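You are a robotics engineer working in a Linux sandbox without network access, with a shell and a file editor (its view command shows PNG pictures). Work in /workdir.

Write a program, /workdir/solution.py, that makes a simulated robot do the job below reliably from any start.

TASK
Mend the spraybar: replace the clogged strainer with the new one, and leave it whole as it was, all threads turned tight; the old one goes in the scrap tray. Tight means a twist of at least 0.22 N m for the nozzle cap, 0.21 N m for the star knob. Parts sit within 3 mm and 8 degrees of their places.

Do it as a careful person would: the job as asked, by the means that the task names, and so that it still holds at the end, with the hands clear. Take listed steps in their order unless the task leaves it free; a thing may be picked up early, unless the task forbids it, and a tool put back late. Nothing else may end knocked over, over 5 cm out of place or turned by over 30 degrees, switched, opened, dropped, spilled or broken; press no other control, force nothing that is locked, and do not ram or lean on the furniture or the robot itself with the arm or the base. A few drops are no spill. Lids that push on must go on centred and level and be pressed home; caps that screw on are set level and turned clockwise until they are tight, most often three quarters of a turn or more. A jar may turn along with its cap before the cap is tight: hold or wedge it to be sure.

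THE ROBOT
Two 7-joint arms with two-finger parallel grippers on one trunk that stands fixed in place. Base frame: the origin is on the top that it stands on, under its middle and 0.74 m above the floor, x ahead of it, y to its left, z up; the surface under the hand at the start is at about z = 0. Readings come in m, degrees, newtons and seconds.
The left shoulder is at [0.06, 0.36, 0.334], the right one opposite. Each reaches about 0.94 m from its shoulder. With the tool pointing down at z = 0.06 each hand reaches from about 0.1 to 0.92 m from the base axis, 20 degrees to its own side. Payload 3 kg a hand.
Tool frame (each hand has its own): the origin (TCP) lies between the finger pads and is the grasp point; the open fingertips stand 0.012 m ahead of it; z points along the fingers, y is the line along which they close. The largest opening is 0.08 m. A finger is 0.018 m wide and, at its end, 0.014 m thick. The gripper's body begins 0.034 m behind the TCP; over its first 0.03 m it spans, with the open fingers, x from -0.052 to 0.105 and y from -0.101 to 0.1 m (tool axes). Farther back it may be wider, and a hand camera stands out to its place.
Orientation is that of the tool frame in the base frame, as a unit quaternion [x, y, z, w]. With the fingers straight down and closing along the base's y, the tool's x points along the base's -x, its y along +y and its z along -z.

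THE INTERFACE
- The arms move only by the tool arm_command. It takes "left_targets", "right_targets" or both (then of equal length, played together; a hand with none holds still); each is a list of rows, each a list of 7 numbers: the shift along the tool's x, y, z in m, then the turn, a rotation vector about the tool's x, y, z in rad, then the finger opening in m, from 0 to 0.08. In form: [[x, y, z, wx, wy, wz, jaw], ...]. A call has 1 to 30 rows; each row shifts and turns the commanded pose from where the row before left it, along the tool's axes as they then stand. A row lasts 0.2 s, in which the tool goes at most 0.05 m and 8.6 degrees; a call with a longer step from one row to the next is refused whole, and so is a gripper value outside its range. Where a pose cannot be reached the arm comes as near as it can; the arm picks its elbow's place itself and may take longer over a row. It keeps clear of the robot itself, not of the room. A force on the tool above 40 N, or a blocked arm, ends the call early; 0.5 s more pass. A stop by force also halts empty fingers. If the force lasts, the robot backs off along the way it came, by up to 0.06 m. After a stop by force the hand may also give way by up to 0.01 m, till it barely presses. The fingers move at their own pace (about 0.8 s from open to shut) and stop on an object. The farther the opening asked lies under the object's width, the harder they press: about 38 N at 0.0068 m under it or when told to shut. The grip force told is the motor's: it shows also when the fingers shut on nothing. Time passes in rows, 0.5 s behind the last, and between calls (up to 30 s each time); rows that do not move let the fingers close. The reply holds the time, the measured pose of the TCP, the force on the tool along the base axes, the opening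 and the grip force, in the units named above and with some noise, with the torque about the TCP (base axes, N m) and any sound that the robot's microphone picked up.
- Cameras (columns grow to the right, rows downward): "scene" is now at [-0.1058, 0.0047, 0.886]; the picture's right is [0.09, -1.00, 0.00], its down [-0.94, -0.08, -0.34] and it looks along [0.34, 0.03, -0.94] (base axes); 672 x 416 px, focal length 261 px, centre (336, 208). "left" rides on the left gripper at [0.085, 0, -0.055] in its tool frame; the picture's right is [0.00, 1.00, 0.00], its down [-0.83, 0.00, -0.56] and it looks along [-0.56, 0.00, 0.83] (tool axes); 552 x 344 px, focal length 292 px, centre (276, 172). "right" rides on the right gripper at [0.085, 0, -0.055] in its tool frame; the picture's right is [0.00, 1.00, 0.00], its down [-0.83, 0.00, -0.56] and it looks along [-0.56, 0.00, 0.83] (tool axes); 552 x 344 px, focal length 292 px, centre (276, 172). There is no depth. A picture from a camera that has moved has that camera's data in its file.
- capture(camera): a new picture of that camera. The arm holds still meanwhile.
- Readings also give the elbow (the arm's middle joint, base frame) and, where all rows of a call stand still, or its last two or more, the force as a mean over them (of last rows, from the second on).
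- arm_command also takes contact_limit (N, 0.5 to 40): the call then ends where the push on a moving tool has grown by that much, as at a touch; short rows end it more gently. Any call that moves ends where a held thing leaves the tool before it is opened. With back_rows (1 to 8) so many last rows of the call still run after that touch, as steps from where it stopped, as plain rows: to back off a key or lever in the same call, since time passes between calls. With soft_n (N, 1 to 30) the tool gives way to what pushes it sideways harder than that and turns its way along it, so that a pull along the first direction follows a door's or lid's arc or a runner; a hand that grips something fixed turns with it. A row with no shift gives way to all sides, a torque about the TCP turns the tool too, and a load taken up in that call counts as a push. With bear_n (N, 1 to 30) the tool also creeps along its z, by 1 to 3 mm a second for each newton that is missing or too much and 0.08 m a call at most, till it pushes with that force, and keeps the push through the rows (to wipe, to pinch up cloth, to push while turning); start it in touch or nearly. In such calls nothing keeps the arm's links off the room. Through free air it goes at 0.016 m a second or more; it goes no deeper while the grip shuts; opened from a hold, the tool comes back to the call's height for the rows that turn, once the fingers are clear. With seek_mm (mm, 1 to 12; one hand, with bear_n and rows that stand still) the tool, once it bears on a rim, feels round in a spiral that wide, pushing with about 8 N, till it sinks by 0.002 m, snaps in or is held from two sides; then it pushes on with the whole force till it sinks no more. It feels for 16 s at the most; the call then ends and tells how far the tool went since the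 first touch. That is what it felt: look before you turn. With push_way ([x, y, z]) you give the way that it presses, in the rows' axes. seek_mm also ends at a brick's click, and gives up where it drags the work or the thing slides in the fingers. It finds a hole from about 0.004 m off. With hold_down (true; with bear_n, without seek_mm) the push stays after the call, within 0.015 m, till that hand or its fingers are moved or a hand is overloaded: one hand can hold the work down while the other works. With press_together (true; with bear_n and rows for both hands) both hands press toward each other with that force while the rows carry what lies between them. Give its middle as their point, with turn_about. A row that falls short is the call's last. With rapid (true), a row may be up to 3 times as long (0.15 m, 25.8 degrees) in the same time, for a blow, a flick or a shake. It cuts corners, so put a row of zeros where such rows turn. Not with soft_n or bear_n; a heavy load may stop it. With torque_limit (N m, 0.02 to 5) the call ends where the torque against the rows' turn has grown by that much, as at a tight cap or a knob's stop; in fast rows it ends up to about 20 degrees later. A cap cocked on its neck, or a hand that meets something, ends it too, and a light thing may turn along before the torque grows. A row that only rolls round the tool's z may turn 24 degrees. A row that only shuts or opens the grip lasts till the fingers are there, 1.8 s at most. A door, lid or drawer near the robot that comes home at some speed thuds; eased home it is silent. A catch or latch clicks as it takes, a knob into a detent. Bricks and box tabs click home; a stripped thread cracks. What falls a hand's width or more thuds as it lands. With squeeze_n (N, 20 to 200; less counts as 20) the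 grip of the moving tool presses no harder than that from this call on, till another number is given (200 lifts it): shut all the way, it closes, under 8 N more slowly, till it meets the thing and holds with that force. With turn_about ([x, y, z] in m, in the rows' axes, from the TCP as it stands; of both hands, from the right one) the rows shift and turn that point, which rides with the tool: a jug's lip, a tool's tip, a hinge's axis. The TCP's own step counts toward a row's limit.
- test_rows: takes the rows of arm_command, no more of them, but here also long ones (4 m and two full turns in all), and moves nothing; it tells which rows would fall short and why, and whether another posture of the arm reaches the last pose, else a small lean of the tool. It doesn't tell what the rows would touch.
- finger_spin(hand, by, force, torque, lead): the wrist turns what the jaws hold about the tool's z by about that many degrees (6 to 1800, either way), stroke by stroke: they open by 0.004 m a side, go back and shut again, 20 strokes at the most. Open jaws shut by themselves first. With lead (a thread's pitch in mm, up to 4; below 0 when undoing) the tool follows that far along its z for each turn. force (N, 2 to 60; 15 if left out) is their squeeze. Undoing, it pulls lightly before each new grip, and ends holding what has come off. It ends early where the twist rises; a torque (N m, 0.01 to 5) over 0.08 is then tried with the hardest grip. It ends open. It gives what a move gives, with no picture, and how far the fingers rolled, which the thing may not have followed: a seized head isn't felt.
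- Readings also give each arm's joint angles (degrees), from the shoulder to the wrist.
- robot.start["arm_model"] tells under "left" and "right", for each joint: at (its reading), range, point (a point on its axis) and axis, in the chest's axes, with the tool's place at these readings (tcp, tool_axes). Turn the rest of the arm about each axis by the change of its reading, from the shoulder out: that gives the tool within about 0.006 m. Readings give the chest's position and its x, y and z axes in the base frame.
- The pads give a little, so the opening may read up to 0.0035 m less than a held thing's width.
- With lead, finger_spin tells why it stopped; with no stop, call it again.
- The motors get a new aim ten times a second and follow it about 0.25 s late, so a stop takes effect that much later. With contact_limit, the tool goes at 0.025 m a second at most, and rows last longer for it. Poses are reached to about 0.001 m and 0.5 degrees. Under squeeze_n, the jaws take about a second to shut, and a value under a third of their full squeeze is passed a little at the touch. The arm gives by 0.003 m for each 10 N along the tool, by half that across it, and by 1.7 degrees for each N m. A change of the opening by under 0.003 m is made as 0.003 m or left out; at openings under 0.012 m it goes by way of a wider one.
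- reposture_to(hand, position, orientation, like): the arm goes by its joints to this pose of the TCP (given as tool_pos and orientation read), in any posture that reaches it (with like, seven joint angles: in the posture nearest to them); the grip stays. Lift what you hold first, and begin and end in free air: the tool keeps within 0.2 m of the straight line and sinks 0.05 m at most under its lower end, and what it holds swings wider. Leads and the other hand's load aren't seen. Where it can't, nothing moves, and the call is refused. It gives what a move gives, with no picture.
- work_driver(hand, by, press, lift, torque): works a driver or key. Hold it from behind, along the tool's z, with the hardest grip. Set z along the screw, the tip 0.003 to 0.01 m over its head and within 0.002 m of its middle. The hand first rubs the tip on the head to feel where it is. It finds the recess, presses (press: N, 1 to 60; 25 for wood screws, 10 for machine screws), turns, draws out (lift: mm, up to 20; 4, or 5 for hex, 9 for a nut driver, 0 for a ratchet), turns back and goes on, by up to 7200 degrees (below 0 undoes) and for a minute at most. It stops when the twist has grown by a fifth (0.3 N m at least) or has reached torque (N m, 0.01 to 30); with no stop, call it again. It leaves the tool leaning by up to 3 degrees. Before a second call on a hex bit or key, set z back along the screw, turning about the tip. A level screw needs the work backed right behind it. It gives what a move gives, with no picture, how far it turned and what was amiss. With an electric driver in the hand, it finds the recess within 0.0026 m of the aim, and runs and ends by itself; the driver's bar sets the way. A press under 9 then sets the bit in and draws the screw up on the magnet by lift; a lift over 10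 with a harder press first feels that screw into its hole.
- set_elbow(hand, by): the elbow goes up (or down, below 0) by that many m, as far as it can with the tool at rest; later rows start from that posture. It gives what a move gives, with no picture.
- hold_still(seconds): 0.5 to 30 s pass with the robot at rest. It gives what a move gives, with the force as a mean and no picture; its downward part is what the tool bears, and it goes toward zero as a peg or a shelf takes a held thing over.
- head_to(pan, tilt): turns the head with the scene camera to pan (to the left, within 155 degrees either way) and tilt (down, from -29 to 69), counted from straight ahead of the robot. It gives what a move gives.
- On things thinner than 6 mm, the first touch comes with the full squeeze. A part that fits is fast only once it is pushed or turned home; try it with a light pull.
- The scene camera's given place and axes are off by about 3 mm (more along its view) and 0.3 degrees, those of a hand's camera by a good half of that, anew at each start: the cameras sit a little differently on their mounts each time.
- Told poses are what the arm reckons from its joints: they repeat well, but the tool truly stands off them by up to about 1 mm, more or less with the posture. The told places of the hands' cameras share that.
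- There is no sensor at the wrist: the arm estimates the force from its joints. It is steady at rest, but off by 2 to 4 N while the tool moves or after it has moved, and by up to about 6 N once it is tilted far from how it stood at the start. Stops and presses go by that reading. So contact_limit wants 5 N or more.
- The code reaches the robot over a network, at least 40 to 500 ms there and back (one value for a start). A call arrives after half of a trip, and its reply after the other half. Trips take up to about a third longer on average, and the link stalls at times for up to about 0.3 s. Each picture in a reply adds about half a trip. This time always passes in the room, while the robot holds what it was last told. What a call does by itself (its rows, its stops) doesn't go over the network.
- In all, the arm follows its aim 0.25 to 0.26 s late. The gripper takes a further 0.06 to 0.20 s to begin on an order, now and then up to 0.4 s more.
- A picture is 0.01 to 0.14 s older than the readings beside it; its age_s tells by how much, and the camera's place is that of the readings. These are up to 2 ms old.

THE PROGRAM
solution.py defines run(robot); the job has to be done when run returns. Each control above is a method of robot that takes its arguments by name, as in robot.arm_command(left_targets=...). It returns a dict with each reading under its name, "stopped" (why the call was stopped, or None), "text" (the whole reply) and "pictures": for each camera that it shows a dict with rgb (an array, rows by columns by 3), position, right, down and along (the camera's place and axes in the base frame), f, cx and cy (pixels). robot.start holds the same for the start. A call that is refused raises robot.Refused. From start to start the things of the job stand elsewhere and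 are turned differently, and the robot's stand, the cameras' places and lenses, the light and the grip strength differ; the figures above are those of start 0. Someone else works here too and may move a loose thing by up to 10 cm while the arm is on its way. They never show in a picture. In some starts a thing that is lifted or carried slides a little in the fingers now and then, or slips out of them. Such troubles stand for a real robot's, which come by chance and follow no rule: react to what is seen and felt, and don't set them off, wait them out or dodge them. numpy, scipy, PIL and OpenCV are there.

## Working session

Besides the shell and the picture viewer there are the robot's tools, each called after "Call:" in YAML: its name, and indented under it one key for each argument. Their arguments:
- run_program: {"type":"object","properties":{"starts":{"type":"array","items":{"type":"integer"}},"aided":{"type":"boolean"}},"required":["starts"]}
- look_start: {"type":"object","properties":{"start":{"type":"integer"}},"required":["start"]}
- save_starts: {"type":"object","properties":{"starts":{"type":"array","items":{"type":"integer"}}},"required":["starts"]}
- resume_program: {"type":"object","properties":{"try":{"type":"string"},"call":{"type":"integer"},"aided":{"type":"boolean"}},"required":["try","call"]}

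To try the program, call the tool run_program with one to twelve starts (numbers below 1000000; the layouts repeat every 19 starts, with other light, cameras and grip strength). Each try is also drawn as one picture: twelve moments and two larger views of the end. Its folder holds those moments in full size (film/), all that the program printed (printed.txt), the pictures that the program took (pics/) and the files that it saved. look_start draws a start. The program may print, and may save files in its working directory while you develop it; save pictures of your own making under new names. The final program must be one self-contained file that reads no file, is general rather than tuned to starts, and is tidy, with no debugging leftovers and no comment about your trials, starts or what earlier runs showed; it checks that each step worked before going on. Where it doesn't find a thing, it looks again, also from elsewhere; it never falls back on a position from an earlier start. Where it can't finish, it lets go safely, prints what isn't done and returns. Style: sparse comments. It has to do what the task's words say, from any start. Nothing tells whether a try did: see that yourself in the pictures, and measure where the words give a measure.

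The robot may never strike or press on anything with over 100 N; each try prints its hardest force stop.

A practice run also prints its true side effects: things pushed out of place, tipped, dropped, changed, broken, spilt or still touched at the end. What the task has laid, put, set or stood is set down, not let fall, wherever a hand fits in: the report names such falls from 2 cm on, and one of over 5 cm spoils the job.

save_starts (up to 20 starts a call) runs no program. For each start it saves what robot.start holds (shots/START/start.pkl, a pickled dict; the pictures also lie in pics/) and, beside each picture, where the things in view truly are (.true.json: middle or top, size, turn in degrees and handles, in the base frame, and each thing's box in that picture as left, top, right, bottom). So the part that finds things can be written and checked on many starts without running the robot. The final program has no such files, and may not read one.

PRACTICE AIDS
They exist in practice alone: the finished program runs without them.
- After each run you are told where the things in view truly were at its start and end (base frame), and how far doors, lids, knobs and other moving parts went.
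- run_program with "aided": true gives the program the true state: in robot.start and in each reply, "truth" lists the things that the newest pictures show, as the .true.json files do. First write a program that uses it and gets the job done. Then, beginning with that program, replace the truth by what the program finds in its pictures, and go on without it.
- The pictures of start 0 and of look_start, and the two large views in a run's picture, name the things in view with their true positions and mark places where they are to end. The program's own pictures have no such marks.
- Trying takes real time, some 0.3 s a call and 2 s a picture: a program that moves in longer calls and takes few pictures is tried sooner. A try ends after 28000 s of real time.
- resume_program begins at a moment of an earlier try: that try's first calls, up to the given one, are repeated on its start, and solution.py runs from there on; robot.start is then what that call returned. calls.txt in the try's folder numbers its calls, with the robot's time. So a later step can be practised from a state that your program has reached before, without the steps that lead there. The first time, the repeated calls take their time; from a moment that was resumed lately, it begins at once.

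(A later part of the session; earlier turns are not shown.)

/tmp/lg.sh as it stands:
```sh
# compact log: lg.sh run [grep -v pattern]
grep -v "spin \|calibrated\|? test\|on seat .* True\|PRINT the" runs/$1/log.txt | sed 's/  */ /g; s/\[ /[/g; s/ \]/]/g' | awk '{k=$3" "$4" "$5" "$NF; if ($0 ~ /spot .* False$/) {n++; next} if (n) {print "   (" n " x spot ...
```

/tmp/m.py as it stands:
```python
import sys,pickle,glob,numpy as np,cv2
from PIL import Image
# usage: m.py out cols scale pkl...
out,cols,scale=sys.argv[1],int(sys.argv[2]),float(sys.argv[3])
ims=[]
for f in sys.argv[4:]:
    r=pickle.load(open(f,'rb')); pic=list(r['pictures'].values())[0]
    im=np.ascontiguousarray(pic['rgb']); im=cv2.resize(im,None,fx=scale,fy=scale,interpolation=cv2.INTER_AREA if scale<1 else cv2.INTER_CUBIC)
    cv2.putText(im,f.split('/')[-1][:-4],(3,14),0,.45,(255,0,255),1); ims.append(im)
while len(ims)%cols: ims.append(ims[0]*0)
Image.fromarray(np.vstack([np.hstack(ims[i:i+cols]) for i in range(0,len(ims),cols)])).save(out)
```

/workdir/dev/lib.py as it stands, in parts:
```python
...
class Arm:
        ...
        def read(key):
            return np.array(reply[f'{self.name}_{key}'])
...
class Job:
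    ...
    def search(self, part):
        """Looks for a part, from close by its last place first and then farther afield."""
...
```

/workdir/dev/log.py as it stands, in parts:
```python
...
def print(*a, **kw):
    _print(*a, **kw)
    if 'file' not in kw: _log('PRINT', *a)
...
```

```bash
cd /workdir; sh /tmp/lg.sh 032_start1 170 | sed -n '/STEP 10/,$p' | head -40; echo ======; sh /tmp/lg.sh 032_start17 170 | grep -a -n "STEP\|DROPPED\|TROUBLE" ; sh /tmp/lg.sh 032_start17 170 | sed -n '/STEP 3/,$p' | head -60
```

```text
[422 927] == STEP 10 fit the guard
[424 937] hover guard ('r [0.437 -0.281 0.05] yaw 100 tilt -0 roll -0', 'jaw 0.062', '', '')
[425 937] spot guard True [0.437 -0.281 0.] lean 0
[436 947] DROPPED guard [0.3529 -0.1495 0.1377]
   (1 x spot False)
[443 961] spot guard True [0.492 -0.276 0.] lean 0
[443 961] spot tray True [0.312 -0.236 0.] lean 0
[445 961] ! go go_best ['stopped in row 11 (right hand): the force on the tool passed its limit at 113 N (the readi']
[449 976] hover guard ('r [0.492 -0.276 0.051] yaw 130 tilt 0 roll 0', 'jaw 0.062', '', '')
   (1 x spot False)
[453 979] spot guard True [0.354 -0.209 0.] lean 0
[455 988] hover guard ('r [0.376 -0.229 0.051] yaw -42 tilt -0 roll 0', 'jaw 0.057', 'TIGHT', 'relay')
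   (1 x spot False)
[457 988] ! move grip ['stopped in row 1 (right hand): the force on the tool passed its limit at 40 N (the reading']
[458 990] ! move grip ['stopped in row 2 (right hand): the force on the tool changed by as much as was asked; the ']
[462 996] spot guard True [0.433 -0.324 0.] lean 0
[464 1004] hover guard ('r [0.434 -0.324 0.051] yaw 131 tilt 0 roll -0', 'jaw 0.062', '', '')
   (1 x spot False)
[468 1007] spot guard True [0.301 -0.177 0.] lean 0
[470 1011] hover guard ('r [0.4 -0.29 0.051] yaw 131 tilt 0 roll 0', 'jaw 0.057', 'TIGHT', 'relay')
   (1 x spot False)
[483 1026] spot guard True [0.314 -0.199 0.] lean 0
[485 1034] hover guard ('r [0.394 -0.288 0.051] yaw -48 tilt 0 roll -0', 'jaw 0.057', 'TIGHT', 'relay')
   (1 x spot False)
[489 1038] spot guard True [0.303 -0.185 0.] lean 0
[496 1057] hover guard ('l [0.304 -0.185 0.051] yaw 131 tilt -0 roll -0', 'jaw 0.057', 'TIGHT', 'relay')
   (1 x spot False)
[509 1070] spot guard True [0.293 -0.171 0.] lean 0
[511 1078] hover guard ('l [0.192 -0.059 0.05] yaw -48 tilt -0 roll 0', 'jaw 0.057', 'TIGHT', 'relay')
   (1 x spot False)
[515 1081] spot guard True [0.265 -0.134 0.] lean 0
[517 1084] hover guard ('l [0.204 -0.067 0.052] yaw -49 tilt 0 roll -0', 'jaw 0.057', 'TIGHT', 'relay')
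   (1 x spot False)
[530 1096] spot guard True [0.326 -0.224 0.] lean 0
[532 1104] hover guard ('l [0.326 -0.225 0.052] yaw 128 tilt 0 roll -0', 'jaw 0.057', 'TIGHT', 'relay')
   (1 x spot False)
[536 1108] spot guard True [0.413 -0.329 0.] lean 0
[543 1127] hover guard ('r [0.413 -0.328 0.051] yaw 128 tilt 0 roll 0', 'jaw 0.062', '', '')
[544 1127] spot guard True [0.403 -0.317 0.] lean 0
[546 1134] hover guard ('r [0.403 -0.317 0.052] yaw -52 tilt 0 roll 0', 'jaw 0.062', '', '')
======
1:[0 0] == STEP 0 find the spraybar
5:[16 29] == STEP 1 take off the right knob
6:[58 251] DROPPED right knob [0.2765 -0.1418 0.1382]
9:[62 259] == STEP 2 take off the left knob
10:[109 487] DROPPED left knob [0.3253 0.2441 0.1349]
14:[116 497] == STEP 3 take off the guard
16:[133 512] DROPPED guard [0.311 -0.0504 0.1378]
19:[137 523] == STEP 4 take off the cap
20:[162 606] DROPPED cap [0.2436 0.1252 0.084]
22:[166 619] == STEP 5 take out the tip
24:[185 633] DROPPED tip [0.2358 0.1731 0.0878]
27:[189 642] == STEP 6 put the clogged strainer in the tray
29:[207 670] DROPPED clogged strainer [0.333 -0.1876 0.1051]
48:[290 822] == STEP 7 fit the new strainer
94:[375 920] TROUBLE could not grip the new strainer
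95:[375 920] == STEP 8 fit the tip
109:[456 986] DROPPED tip [0.2754 0.0735 0.1095]
125:[531 1090] == STEP 9 fit the cap
128:[545 1102] DROPPED cap [0.2447 0.1222 0.1167]
204:[976 1488] TROUBLE could not bring the cap to its place
205:[976 1488] == STEP 10 fit the guard
229:[1037 1584] DROPPED guard [0.3237 -0.1674 0.1372]
[116 497] == STEP 3 take off the guard
[118 503] hover guard ('r [0.31 0.05 0.133] yaw 90 tilt 0 roll -0', 'jaw 0.062', '', '')
[133 512] DROPPED guard [0.311 -0.0504 0.1378]
[137 523] spot guard True [0.188 0.007 0.] err [111.2 -42.2 45.] lean 0/173
[137 523] spot tray True [0.309 -0.289 0.] err [0.9 3.6 0.] lean 0/0
[137 523] == STEP 4 take off the cap
[162 606] DROPPED cap [0.2436 0.1252 0.084]
[166 619] spot cap True [0.245 0.122 0.] err [-0.7 0. 0.] lean 0/0
[166 619] == STEP 5 take out the tip
[168 625] hover tip ('r [0.312 0.095 0.135] yaw -30 tilt -0 roll -0', 'jaw 0.025', '', '')
[185 633] DROPPED tip [0.2358 0.1731 0.0878]
[189 642] spot tip True [0.23 0.167 0.012] err [-0.2 1.2 0.] lean 106/106
[189 642] spot block True [0.302 0.338 0.] err [-1.8 2.2 0.] lean 0/0
[189 642] == STEP 6 put the clogged strainer in the tray
[196 661] hover clogged strainer ('l [0.312 0.096 0.123] yaw 150 tilt -0 roll -0', 'jaw 0.033', '', '')
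[207 670] DROPPED clogged strainer [0.333 -0.1876 0.1051]
[211 683] spot clogged strainer True [0.38 -0.261 0.007] err [-0.9 1.4 -0.2] lean 82/82
[211 683] spot tray True [0.311 -0.287 0.] err [-0.8 1.6 0.] lean 0/0
[218 702] hover clogged strainer ('r [0.412 -0.281 0.05] yaw 149 tilt -15 roll 0', 'jaw 0.033', '', '')
[219 702] spot clogged strainer True [0.378 -0.26 0.007] err [0.7 0.4 -0.4] lean 82/82
[228 711] hold clogged strainer r [0.411 -0.28 0.03] yaw 149 tilt -15 roll -0 op 0.0199 dz -20.9 err [1.1 -0.2 -1.1] lean 82/82
[235 725] spot tray True [0.31 -0.286 0.] err [-0.5 1.1 0.] lean 0/0
[235 725] spot tray True [0.31 -0.286 0.] err [-0.5 1.1 0.] lean 0/0
[241 734] spot tray True [0.311 -0.286 0.] err [-0.6 1.4 0.] lean 0/0
[241 734] spot tray True [0.311 -0.286 0.] err [-0.6 1.4 0.] lean 0/0
[247 742] spot tray True [0.31 -0.286 0.] err [-0.1 1.4 0.] lean 0/0
[247 742] spot tray True [0.31 -0.286 0.] err [-0.1 1.4 0.] lean 0/0
[256 783] hold clogged strainer r [0.46 -0.358 0.056] yaw -75 tilt 61 roll 0 op 0.0199 dz -21.1 err [-0.4 1.9 1.4] lean 6/6
[265 793] spot clogged strainer True [0.46 -0.36 0.] err [-0.9 1. 0.] lean 0/0
[267 799] hover clogged strainer ('r [0.462 -0.359 0.075] yaw 0 tilt 15 roll -0', 'jaw 0.033', '', '')
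[268 799] spot clogged strainer True [0.46 -0.36 0.] err [-1.1 0.8 0.] lean 0/0
[279 811] spot tray True [0.31 -0.286 0.] err [-0.1 0.8 0.] lean 0/0
[281 812] hold clogged strainer r [0.338 -0.286 0.061] yaw -0 tilt 15 roll 0 op 0.0199 dz 0.6 err [-0.4 -0. 0.3] lean 0/1
[290 822] spot clogged strainer True [0.337 -0.286 0.] err [-2.7 0.3 4.] lean 0/0
[290 822] == STEP 7 fit the new strainer
[292 822] ! go go_best ['stopped in row 15 (right hand): the force on the tool passed its limit at 48 N (the readin']
[296 838] hover new strainer ('r [0.366 0.007 0.072] yaw 15 tilt 25 roll 0', 'jaw 0.033', '', '')
[297 838] spot new strainer True [0.362 0.009 0.] err [-0.2 -0.2 0.] lean 0/0
[299 839] ! move grip ['stopped in row 3 (right hand): the force on the tool changed by as much as was asked; the ']
[302 844] hover new strainer ('r [0.364 0.009 0.07] yaw 0 tilt 26 roll 0', 'jaw 0.033', '', '')
[303 844] spot new strainer True [0.362 0.009 0.] err [-0.2 0.2 0.] lean 0/0
[305 845] ! move grip ['stopped in row 3 (right hand): the force on the tool changed by as much as was asked; the ']
[308 850] hover new strainer ('r [0.364 0.008 0.071] yaw -15 tilt 26 roll 0', 'jaw 0.033', '', '')
[309 850] spot new strainer True [0.362 0.009 0.] err [-0.4 0.4 0.] lean 0/0
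[311 852] ! move grip ['stopped in row 3 (right hand): the force on the tool changed by as much as was asked; the ']
[314 856] hover new strainer ('r [0.365 0.01 0.071] yaw 15 tilt 25 roll 1', 'jaw 0.033', '', '')
[315 856] spot new strainer True [0.358 0.042 0.007] err [-1.9 -17. 7.8] lean 82/0
[317 860] hover new strainer ('r [0.368 0.027 0.057] yaw 1 tilt 25 roll 0', 'jaw 0.047', 'TIGHT', 'relay')
   (1 x spot False)
[321 862] spot new strainer True [0.362 0.008 0.] err [-0.4 0.9 0.] lean 0/0
[323 865] hover new strainer ('r [0.365 0.009 0.07] yaw 13 tilt 25 roll 1', 'jaw 0.033', '', '')
[324 865] spot new strainer True [0.362 0.009 0.] err [-0.3 0.3 0.] lean 0/0
[326 867] ! move grip ['stopped in row 3 (right hand): the force on the tool changed by as much as was asked; the ']
[329 872] hover new strainer ('r [0.364 0.008 0.07] yaw -3 tilt 25 roll -0', 'jaw 0.033', '', '')
[330 872] spot new strainer True [0.362 0.009 0.] err [0.3 0.3 0.] lean 0/0
[332 873] ! move grip ['stopped in row 3 (right hand): the force on the tool changed by as much as was asked; the ']
[335 878] hover new strainer ('r [0.363 0.008 0.071] yaw -18 tilt 25 roll -0', 'jaw 0.033', '', '')
[336 878] spot new strainer True [0.362 0.009 0.] err [0.3 -0.3 0.] lean 0/0
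[338 880] ! move grip ['stopped in row 3 (right hand): the force on the tool changed by as much as was asked; the ']
[341 885] hover new strainer ('r [0.363 0.01 0.071] yaw 12 tilt 25 roll 1', 'jaw 0.033', '', '')
```

```bash
cd /workdir && grep -a -A3 "DROPPED guard" runs/032_*/log.txt | grep -a "DROPPED\|spot guard" | sed 's/  */ /g; s/runs.032_//; s/.log.txt//' | cut -c1-120; python /tmp/m.py /tmp/o.png 3 0.8 runs/032_start1/s44[03]_*.pkl runs/032_start1/s453*.pkl runs/032_start17/s137*.pkl runs/032_start17/s140*.pkl $(ls runs/032_start17/s10[34]?_*.pkl | tail -3) $(ls runs/032_start17/s101?_*.pkl | head -1)
```

```text
start1:[145 529] DROPPED guard [ 0.4328 -0.2751 0.1438]
start1-[149 542] spot guard True [ 0.437 -0.282 0. ] lean 0
start1:[436 947] DROPPED guard [ 0.3529 -0.1495 0.1377]
start1-[440 955] spot guard False
start1-[443 961] spot guard True [ 0.492 -0.276 0. ] lean 0
start12:[176 788] DROPPED guard [ 0.3061 -0.0174 0.115 ]
start12-[180 798] spot guard True [ 0.305 -0.022 0. ] err [-1.8 0.4 0. ] lean 0/0
start12:[1157 2081] DROPPED guard [0.3968 0.088 0.2463]
start12-[1161 2095] spot guard True [0.321 0.157 0. ] err [0.8 0.2 0. ] lean 0/0
start14:[129 521] DROPPED guard [ 0.3134 -0.1608 0.1224]
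start14-[133 531] spot guard True [ 0.315 -0.16 0. ] err [ 0.4 -0.4 6. ] lean 0/2
start14:[454 1039] DROPPED guard [0.2837 0.0365 0.1336]
start14-[458 1054] spot guard True [0.346 0.136 0. ] lean 0
start17:[133 512] DROPPED guard [ 0.311 -0.0504 0.1378]
start17-[137 523] spot guard True [0.188 0.007 0. ] err [111.2 -42.2 45. ] lean 0/173
start17:[1037 1584] DROPPED guard [ 0.3237 -0.1674 0.1372]
start17-[1041 1598] spot guard True [ 0.254 -0.219 0. ] err [ 84.9 -47.9 53. ] lean 0/165
start3:[144 763] DROPPED guard [0.2476 0.1091 0.1373]
start3-[148 772] spot guard True [0.338 0.102 0. ] lean 0
start7:[130 519] DROPPED guard [ 0.484 -0.2407 0.296 ]
start7-[134 530] spot guard True [ 0.482 -0.26 0. ] lean 0
```

View /tmp/o.png

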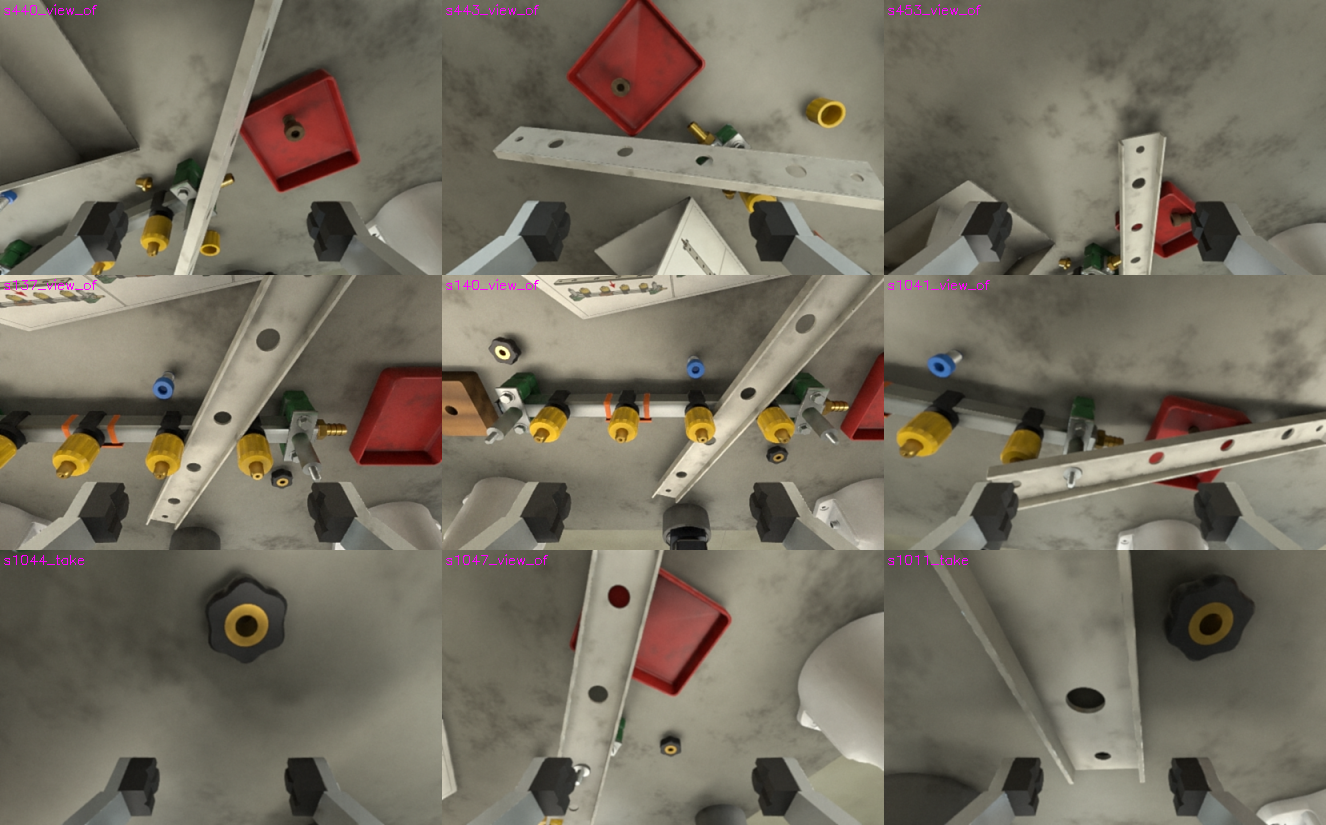

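```bash
cd /workdir && cat > /tmp/sum.py <<'E'
import sys,re
for run in sys.argv[1:]:
    print('==',run); L=open(f'/workdir/runs/{run}/log.txt',errors='ignore').read().split('== STEP')[1:]
    calls=re.findall(r'\[(\d+) +\d+\] == STEP',open(f'/workdir/runs/{run}/log.txt',errors='ignore').read())
    for c,s in zip(calls,L):
        k=s.split('\n')[0]; n=lambda w:len(re.findall(w,s))
        d=re.search(r'DROPPED [a-z ]+\[(.*)\]',s); first=re.search(r'DROPPED.*?spot [a-z ]+ True (\[.*?)\n',s,re.S)
        print(c,k[:26].ljust(26),'hov',n('hover'),'miss',n('False'),'drag',n('DRAG'),'seatF',n('SEAT FAILED'),'stop',n('passed its limit'),
              '|',re.sub(' +',' ',first.group(1))[:62] if first else '','|',' '.join(re.findall(r'(?:TROUBLE|Stopped:) ([a-z ]*)',s)))
E
python /tmp/sum.py 032_start1 032_start3 032_start7 032_start12 032_start14 032_start17 | cut -c1-175
```

```text
== 032_start1
0  0 find the spraybar       hov 0 miss 0 drag 0 seatF 0 stop 0 |  | 
16  1 take off the right knob hov 0 miss 5 drag 0 seatF 0 stop 0 | [-0.004 -0.063 0. ] err [ 3.1 -2.2 0. ] lean 0/0 | 
75  2 take off the left knob  hov 0 miss 0 drag 0 seatF 0 stop 0 | [0.175 0.265 0.015] lean 90 | 
126  3 take off the guard      hov 1 miss 0 drag 0 seatF 0 stop 0 | [ 0.437 -0.282 0. ] lean 0 | 
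149  4 take off the cap        hov 0 miss 3 drag 0 seatF 0 stop 0 | [ 0.241 -0.007 0.03 ] lean 180 | 
188  5 take out the tip        hov 1 miss 1 drag 0 seatF 0 stop 0 | [0.24 0.137 0.012] lean 106 | 
214  6 put the clogged straine hov 4 miss 0 drag 0 seatF 0 stop 1 | [ 0.358 -0.081 0.007] lean 82 | 
344  7 fit the new strainer    hov 1 miss 0 drag 0 seatF 0 stop 0 |  | 
365  8 fit the tip             hov 2 miss 1 drag 1 seatF 0 stop 0 | [ 0.336 -0.029 0.012] lean 106 | no hand fits at the tip
391  9 fit the cap             hov 2 miss 3 drag 1 seatF 0 stop 0 | [ 0.179 -0.029 0.03 ] lean 180 | no hand fits at the tip
422  10 fit the guard          hov 15 miss 13 drag 0 seatF 0 stop 2 | [ 0.492 -0.276 0. ] lean 0 | could not grip the guard
== 032_start3
0  0 find the spraybar       hov 0 miss 0 drag 0 seatF 0 stop 0 |  | 
16  1 take off the right knob hov 0 miss 0 drag 0 seatF 0 stop 0 | [ 0.263 -0.141 0. ] err [ 0.3 -2.9 0. ] lean 0/0 | 
62  2 take off the left knob  hov 0 miss 0 drag 0 seatF 0 stop 0 | [0.288 0.278 0.015] lean 90 | 
128  3 take off the guard      hov 1 miss 0 drag 0 seatF 0 stop 0 | [0.338 0.102 0. ] lean 0 | 
148  4 take off the cap        hov 0 miss 1 drag 0 seatF 0 stop 0 | [0.381 0.062 0.03 ] lean 180 | 
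180  5 take out the tip        hov 15 miss 31 drag 0 seatF 0 stop 0 | [0.208 0.094 0.074] lean 0 | could not grip the tip
429  6 put the clogged straine hov 4 miss 0 drag 0 seatF 0 stop 0 | [ 0.265 -0.169 0.007] lean 82 | 
535  7 fit the new strainer    hov 6 miss 0 drag 0 seatF 0 stop 0 | [0.145 0.17 0.007] lean 82 | 
648  8 fit the tip             hov 14 miss 28 drag 0 seatF 0 stop 0 |  | could not grip the tip
841  9 fit the cap             hov 16 miss 29 drag 0 seatF 0 stop 0 | [0.344 0.288 0.017] lean 90 | could not grip the tip could not grip the tip
== 032_start7
0  0 find the spraybar       hov 0 miss 0 drag 0 seatF 0 stop 0 |  | 
16  1 take off the right knob hov 0 miss 0 drag 0 seatF 0 stop 0 | [ 0.197 -0.042 0.015] lean 90 | 
62  2 take off the left knob  hov 0 miss 1 drag 0 seatF 0 stop 0 | [0.225 0.182 0. ] lean 0 | 
113  3 take off the guard      hov 1 miss 0 drag 0 seatF 0 stop 0 | [ 0.482 -0.26 0. ] lean 0 | 
134  4 take off the cap        hov 0 miss 0 drag 0 seatF 0 stop 0 | [0.174 0.112 0.017] lean 90 | 
162  5 take out the tip        hov 1 miss 3 drag 0 seatF 0 stop 0 | [0.222 0.163 0. ] lean 0 | 
194  6 put the clogged straine hov 4 miss 6 drag 1 seatF 0 stop 0 | [0.205 0.084 0.007] lean 82 | no hand fits at the cap
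260  7 fit the new strainer    hov 1 miss 1 drag 1 seatF 0 stop 0 |  | no hand fits at the new strainer
260  8 fit the tip             hov 3 miss 5 drag 1 seatF 0 stop 0 |  | no hand fits at the left knob no hand fits at the left knob
== 032_start12
0  0 find the spraybar       hov 0 miss 0 drag 0 seatF 0 stop 0 |  | 
16  1 take off the right knob hov 1 miss 1 drag 0 seatF 0 stop 0 | [ 0.228 -0.147 0.096] err [-0.1 0.6 0. ] lean 0/0 | 
93  2 take off the left knob  hov 0 miss 1 drag 0 seatF 0 stop 0 | [0.275 0.31 0.018] err [-0.9 1.5 -0. ] lean 180/180 | 
161  3 take off the guard      hov 1 miss 0 drag 0 seatF 0 stop 0 | [ 0.305 -0.022 0. ] err [-1.8 0.4 0. ] lean 0/0 | 
180  4 take off the cap        hov 0 miss 1 drag 0 seatF 0 stop 0 | [0.171 0.09 0.03 ] lean 180 | 
214  5 take out the tip        hov 1 miss 0 drag 0 seatF 0 stop 0 | [0.123 0.16 0. ] lean 0 | 
234  6 put the clogged straine hov 2 miss 3 drag 0 seatF 0 stop 0 | [ 0.394 -0.073 0.007] lean 82 | 
291  7 fit the new strainer    hov 1 miss 0 drag 0 seatF 0 stop 0 |  | 
316  8 fit the tip             hov 4 miss 5 drag 0 seatF 0 stop 0 | [0.408 0.206 0.012] lean 106 | 
416  9 fit the cap             hov 21 miss 8 drag 0 seatF 0 stop 0 | [0.281 0.254 0.03 ] lean 180 | could not bring the cap to its place
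1079  10 fit the guard          hov 10 miss 0 drag 5 seatF 0 stop 0 | [0.321 0.157 0. ] err [0.8 0.2 0. ] lean 0/0 | 
1216  11 fit the left knob      hov 16 miss 6 drag 0 seatF 0 stop 0 | [0.282 0.37 0.018] err [-1.4 -1.1 -0. ] lean 180/180 | could not bring the left knob to its place
1633  12 fit the right knob     hov 4 miss 7 drag 0 seatF 0 stop 0 | [ 0.399 -0.365 0. ] lean 0 | 
== 032_start14
0  0 find the spraybar       hov 0 miss 0 drag 0 seatF 0 stop 0 |  | 
16  1 take off the right knob hov 0 miss 0 drag 0 seatF 0 stop 0 | [ 0.339 -0.223 0. ] err [-0.9 -0.2 0. ] lean 0/0 | 
62  2 take off the left knob  hov 0 miss 0 drag 0 seatF 0 stop 0 | [0.316 0.146 0.015] err [ 0.6 6.2 -6.3] lean 90/180 | 
113  3 take off the guard      hov 1 miss 0 drag 0 seatF 0 stop 0 | [ 0.315 -0.16 0. ] err [ 0.4 -0.4 6. ] lean 0/2 | 
133  4 take off the cap        hov 0 miss 4 drag 0 seatF 0 stop 0 | [-0.152 0.144 0.03 ] err [ 0.8 -2. 0. ] lean 180/180 | 
180  5 take out the tip        hov 1 miss 0 drag 0 seatF 0 stop 0 | [0.312 0.069 0.012] err [ 1.4 -0.9 0. ] lean 106/106 | 
203  6 put the clogged straine hov 3 miss 2 drag 0 seatF 0 stop 0 | [ 0.234 -0.099 0.007] err [ 0.9 0.8 -0.2] lean 82/81 | 
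255  7 fit the new strainer    hov 2 miss 1 drag 1 seatF 0 stop 0 | [0.149 0.255 0.007] err [ 0.1 -0.4 -0.2] lean 82/81 | no hand fits at the new strainer
285  8 fit the tip             hov 4 miss 0 drag 0 seatF 0 stop 0 | [0.386 0.145 0.012] err [-0.5 -0.3 0. ] lean 106/106 | 
395  9 fit the cap             hov 1 miss 1 drag 1 seatF 0 stop 0 |  | no hand fits at the cap
425  10 fit the guard          hov 4 miss 0 drag 0 seatF 0 stop 0 | [0.346 0.136 0. ] lean 0 | 
507  11 fit the left knob      hov 16 miss 2 drag 0 seatF 0 stop 0 | [0.322 0.18 0.015] err [-7.2 3.1 -6.3] lean 90/180 | could not bring the left knob to its place could not 
== 032_start17
0  0 find the spraybar       hov 0 miss 0 drag 0 seatF 0 stop 0 |  | 
16  1 take off the right knob hov 0 miss 0 drag 0 seatF 0 stop 0 | [ 0.2 -0.142 0. ] err [-1.2 -0.2 0. ] lean 0/0 | 
62  2 take off the left knob  hov 0 miss 1 drag 0 seatF 0 stop 0 | [0.378 0.245 0. ] err [0.1 1. 0. ] lean 0/0 | 
116  3 take off the guard      hov 1 miss 0 drag 0 seatF 0 stop 0 | [0.188 0.007 0. ] err [111.2 -42.2 45. ] lean 0/173 | 
137  4 take off the cap        hov 0 miss 0 drag 0 seatF 0 stop 0 | [0.245 0.122 0. ] err [-0.7 0. 0. ] lean 0/0 | 
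166  5 take out the tip        hov 1 miss 0 drag 0 seatF 0 stop 0 | [0.23 0.167 0.012] err [-0.2 1.2 0. ] lean 106/106 | 
189  6 put the clogged straine hov 3 miss 0 drag 0 seatF 0 stop 0 | [ 0.38 -0.261 0.007] err [-0.9 1.4 -0.2] lean 82/82 | 
290  7 fit the new strainer    hov 14 miss 1 drag 0 seatF 0 stop 4 |  | could not grip the new strainer
375  8 fit the tip             hov 5 miss 5 drag 0 seatF 0 stop 0 | [ 0.125 -0.023 0.012] err [-0.2 0.8 0. ] lean 106/106 | 
531  9 fit the cap             hov 22 miss 7 drag 0 seatF 0 stop 0 | [0.251 0.186 0.03 ] err [-0.5 1. 0. ] lean 180/180 | could not bring the cap to its place
976  10 fit the guard          hov 19 miss 16 drag 1 seatF 0 stop 233 | [ 0.254 -0.219 0. ] err [ 84.9 -47.9 53. ] lean 0/165 | no hand fits at the guard
```

```bash
cd /workdir && sh /tmp/lg.sh 032_start12 150 | sed -n '/STEP 9/,/STEP 10/p' | sed -n '1,200p' | grep -a "cap\|!" | head -34; echo ....; sh /tmp/lg.sh 032_start12 150 | sed -n '/STEP 11/,/STEP 12/p' | head -24; echo ....;  sh /tmp/lg.sh 032_start14 150 | sed -n '/STEP 11/,/STEP 12/p' | head -16
```

```text
[416 1196] == STEP 9 fit the cap
[418 1205] hover cap ('r [0.164 0.089 0.051] yaw 5 tilt -21 roll 0', 'jaw 0.041', 'TIGHT', 'relay')
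[419 1205] spot cap True [0.158 0.162 0.03] err [-0.2 0.9 0.] lean 180/180
[421 1209] hover cap ('r [0.158 0.162 0.053] yaw 19 tilt -15 roll -0', 'jaw 0.041', 'TIGHT', 'relay')
[422 1209] spot cap True [0.158 0.163 0.03] err [-0.3 0.3 -0.] lean 180/180
[431 1219] hold cap r [0.158 0.162 0.032] yaw 24 tilt -15 roll -0 op 0.0339 dz -35.6 err [-1.1 -1. -0.8] lean 180/180
[441 1219] DROPPED cap [0.2763 0.2525 0.114]
[445 1235] spot cap True [0.281 0.254 0.03] lean 180
[544 1339] ! go park ['stopped in row 4 (right hand): the held thing left the tool; the commanded pose is now the']
[570 1386] ! go park ['heard: thud', 'stopped in row 18 (right hand): the held thing left the tool; the commanded pose is now th']
[633 1488] hover cap ('r [0.283 0.257 0.056] yaw -118 tilt -27 roll -0', 'jaw 0.046', '', 'relay')
[634 1488] spot cap True [0.28 0.254 0.03] lean 180
[651 1506] hold cap r [0.361 0.262 0.037] yaw -119 tilt -27 roll -0 op 0.0336 dz -31.7 err [0.2 0.1 -1.5] lean 180/180
[660 1518] spot cap True [0.361 0.261 0.031] err [-0.1 0.1 -0.6] lean 180/180
[662 1520] hover cap ('r [0.362 0.264 0.057] yaw -119 tilt -27 roll 0', 'jaw 0.046', '', 'relay')
[663 1520] spot cap True [0.361 0.261 0.03] err [0.3 0.3 -0.2] lean 180/180
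[695 1543] hold cap r [0.362 0.263 0.038] yaw -119 tilt -27 roll 0 op 0.0336 dz -31.0 err [-0.1 0.7 -1.1] lean 180/180
[704 1554] spot cap True [0.36 0.261 0.03] lean 179
[706 1557] hover cap ('r [0.362 0.264 0.056] yaw -119 tilt -27 roll -0', 'jaw 0.046', '', 'relay')
[707 1557] spot cap True [0.36 0.26 0.03] lean 179
[739 1580] hold cap r [0.361 0.263 0.036] yaw -119 tilt -27 roll 0 op 0.0336 dz -31.2 err [0.5 1. -1.4] lean 179/180
[748 1591] spot cap True [0.36 0.261 0.03] err [-0.2 0.1 -0.5] lean 179/180
[750 1594] hover cap ('r [0.362 0.264 0.057] yaw -119 tilt -27 roll 0', 'jaw 0.046', '', 'relay')
[751 1594] spot cap True [0.36 0.26 0.03] err [-0.2 0.7 -0.3] lean 179/180
[768 1611] hold cap r [0.362 0.264 0.038] yaw -118 tilt -27 roll 0 op 0.0336 dz -30.9 err [0.2 0.5 -1.1] lean 179/180
[777 1623] spot cap True [0.36 0.26 0.03] err [-0.3 0.9 -0.5] lean 179/180
[779 1625] hover cap ('r [0.361 0.263 0.056] yaw -119 tilt -27 roll 0', 'jaw 0.046', '', 'relay')
[780 1625] spot cap True [0.36 0.26 0.03] err [-0.3 1.1 -0.3] lean 179/180
[814 1648] hold cap r [0.361 0.262 0.036] yaw -119 tilt -28 roll 0 op 0.0336 dz -31.4 err [0.6 -0.3 -1.3] lean 180/179
[823 1660] spot cap True [0.361 0.26 0.03] err [0.4 0.8 -0.5] lean 180/180
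[825 1662] hover cap ('r [0.362 0.264 0.056] yaw -119 tilt -27 roll -0', 'jaw 0.046', '', 'relay')
[826 1662] spot cap True [0.361 0.26 0.03] err [0.4 1. -0.3] lean 180/180
[843 1680] hold cap r [0.361 0.263 0.036] yaw -119 tilt -27 roll 0 op 0.0336 dz -31.3 err [0.6 0.3 -1.4] lean 180/180
[852 1691] spot cap True [0.36 0.26 0.031] lean 180
....
[1216 2187] == STEP 11 fit the left knob
[1218 2193] hover left knob ('r [0.279 0.309 0.052] yaw -179 tilt -27 roll -0', 'jaw 0.043', '', 'relay')
   (2 x spot False)
[1225 2202] spot left knob True [0.264 0.374 0.018] err [-1.6 1.7 -0.] lean 180/180
[1225 2202] spot block True [0.201 0.339 0.] err [-0.7 1.1 0.] lean 0/0
[1227 2209] hover left knob ('r [0.266 0.375 0.054] yaw -160 tilt -15 roll -0', 'jaw 0.043', '', 'relay')
   (1 x spot False)
[1243 2218] DROPPED left knob [0.2797 0.3714 0.0359]
[1247 2231] spot left knob True [0.282 0.37 0.018] err [-1.4 -1.1 -0.] lean 180/180
[1247 2231] spot block True [0.201 0.341 0.] err [-0.6 -0.9 0.] lean 0/0
[1249 2236] hover left knob ('r [0.286 0.37 0.052] yaw 169 tilt -27 roll -0', 'jaw 0.043', '', 'relay')
   (1 x spot False)
[1253 2239] spot left knob True [0.3 0.368 0.015] err [-9.8 1. -6.3] lean 90/180
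[1253 2239] spot block True [0.2 0.34 0.] err [-0.2 -0.3 0.] lean 0/0
[1255 2242] hover left knob ('r [0.288 0.369 0.055] yaw -178 tilt -0 roll 0', 'jaw 0.043', '', 'relay')
   (1 x spot False)
[1265 2253] hold left knob r [0.287 0.368 0.033] yaw -178 tilt -0 roll 0 op 0.0301 dz -11.0 err [-9.2 -0.7 -5.7] lean 90/180
[1274 2259] hold left knob r [0.308 0.359 0.036] yaw -178 tilt -0 roll 0 op 0.0301 dz -12.2 err [-10. -0.2 -6.] lean 90/180
   (1 x spot False)
[1286 2274] spot left knob True [0.304 0.36 0.018] lean 180
[1286 2274] spot block True [0.2 0.34 0.] lean 0
[1288 2279] hover left knob ('r [0.307 0.359 0.052] yaw 170 tilt -27 roll 0', 'jaw 0.043', '', 'relay')
[1289 2279] spot left knob True [0.303 0.359 0.018] lean 180
[1306 2296] hold left knob r [0.322 0.359 0.033] yaw 140 tilt -27 roll 0 op 0.0304 dz -14.9 err [-1.4 0.7 0.6] lean 180/180
....
[507 1110] == STEP 11 fit the left knob
[509 1119] hover left knob ('l [0.32 0.164 0.057] yaw 73 tilt 52 roll 0', 'jaw 0.038', 'TIGHT', 'relay')
   (1 x spot False)
[514 1130] spot left knob True [0.292 0.171 0.018] lean 180
[514 1130] spot block True [0.199 0.293 0.] lean 0
[516 1134] hover left knob ('l [0.295 0.171 0.054] yaw 165 tilt -27 roll -0', 'jaw 0.043', '', 'relay')
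   (1 x spot False)
[534 1142] DROPPED left knob [0.31 0.1826 0.0359]
[538 1153] spot left knob True [0.322 0.18 0.015] err [-7.2 3.1 -6.3] lean 90/180
[538 1153] spot block True [0.198 0.292 0.] err [2. -1.8 0.] lean 0/0
[545 1173] hover left knob ('r [0.31 0.183 0.055] yaw 169 tilt -0 roll 0', 'jaw 0.043', '', 'relay')
[546 1173] spot left knob True [0.307 0.185 0.018] err [-0.9 0.5 -0.] lean 180/180
[548 1177] hover left knob ('r [0.31 0.187 0.052] yaw -137 tilt -27 roll 0', 'jaw 0.043', '', 'relay')
[549 1177] spot left knob True [0.307 0.185 0.018] err [-0.9 0.3 0.2] lean 180/180
[566 1190] hold left knob r [0.343 0.203 0.033] yaw -137 tilt -27 roll -0 op 0.0303 dz -16.6 err [-0.2 -0.2 -1.4] lean 180/180
[575 1200] spot left knob True [0.342 0.202 0.019] lean 180
```

```bash
cd /workdir; ls; ls dev; wc -l dev/*.py; cat dev/build.sh; ls /tmp/*.py /tmp/*.sh
```

```text
dev
pics
runs
shots
solution.py
start0
arm.py
build.sh
fake.py
find.py
grip.py
job.py
kin.py
layouts.py
lib.py
log.py
mont.py
ortho.py
ov.py
parts.py
room.py
view.py
x_drop.py
x_res.py
   136 dev/arm.py
    80 dev/fake.py
   217 dev/find.py
    88 dev/grip.py
   705 dev/job.py
   123 dev/kin.py
    12 dev/layouts.py
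  1609 dev/lib.py
   100 dev/log.py
    11 dev/mont.py
    17 dev/ortho.py
    16 dev/ov.py
   122 dev/parts.py
   138 dev/room.py
    80 dev/view.py
    10 dev/x_drop.py
     2 dev/x_res.py
  3466 total
cd /workdir/dev && cat kin.py view.py arm.py parts.py find.py room.py grip.py job.py > lib.py && cp lib.py ../solution.py
[ "$1" = final ] || cat log.py $1 >> ../solution.py
python -m pyflakes lib.py 2>/dev/null; python -c "import lib"
/tmp/data.py
/tmp/draw.py
/tmp/ed.py
/tmp/g.py
/tmp/g2.py
/tmp/g3.py
/tmp/h.py
/tmp/job_022.py
/tmp/k1.py
/tmp/k2.py
/tmp/k3.py
/tmp/k4.py
/tmp/lg.sh
/tmp/m.py
/tmp/o.py
/tmp/odd.sh
/tmp/probe.py
/tmp/reg.py
/tmp/res.sh
/tmp/rings.py
/tmp/st.py
/tmp/sum.py
/tmp/t.py
/tmp/t1.py
/tmp/t2.py
/tmp/t3.py
/tmp/t4.py
/tmp/t5.py
/tmp/t6.py
/tmp/t7.py
/tmp/t8.py
/tmp/v.py
/tmp/where.py
/tmp/z.py
```

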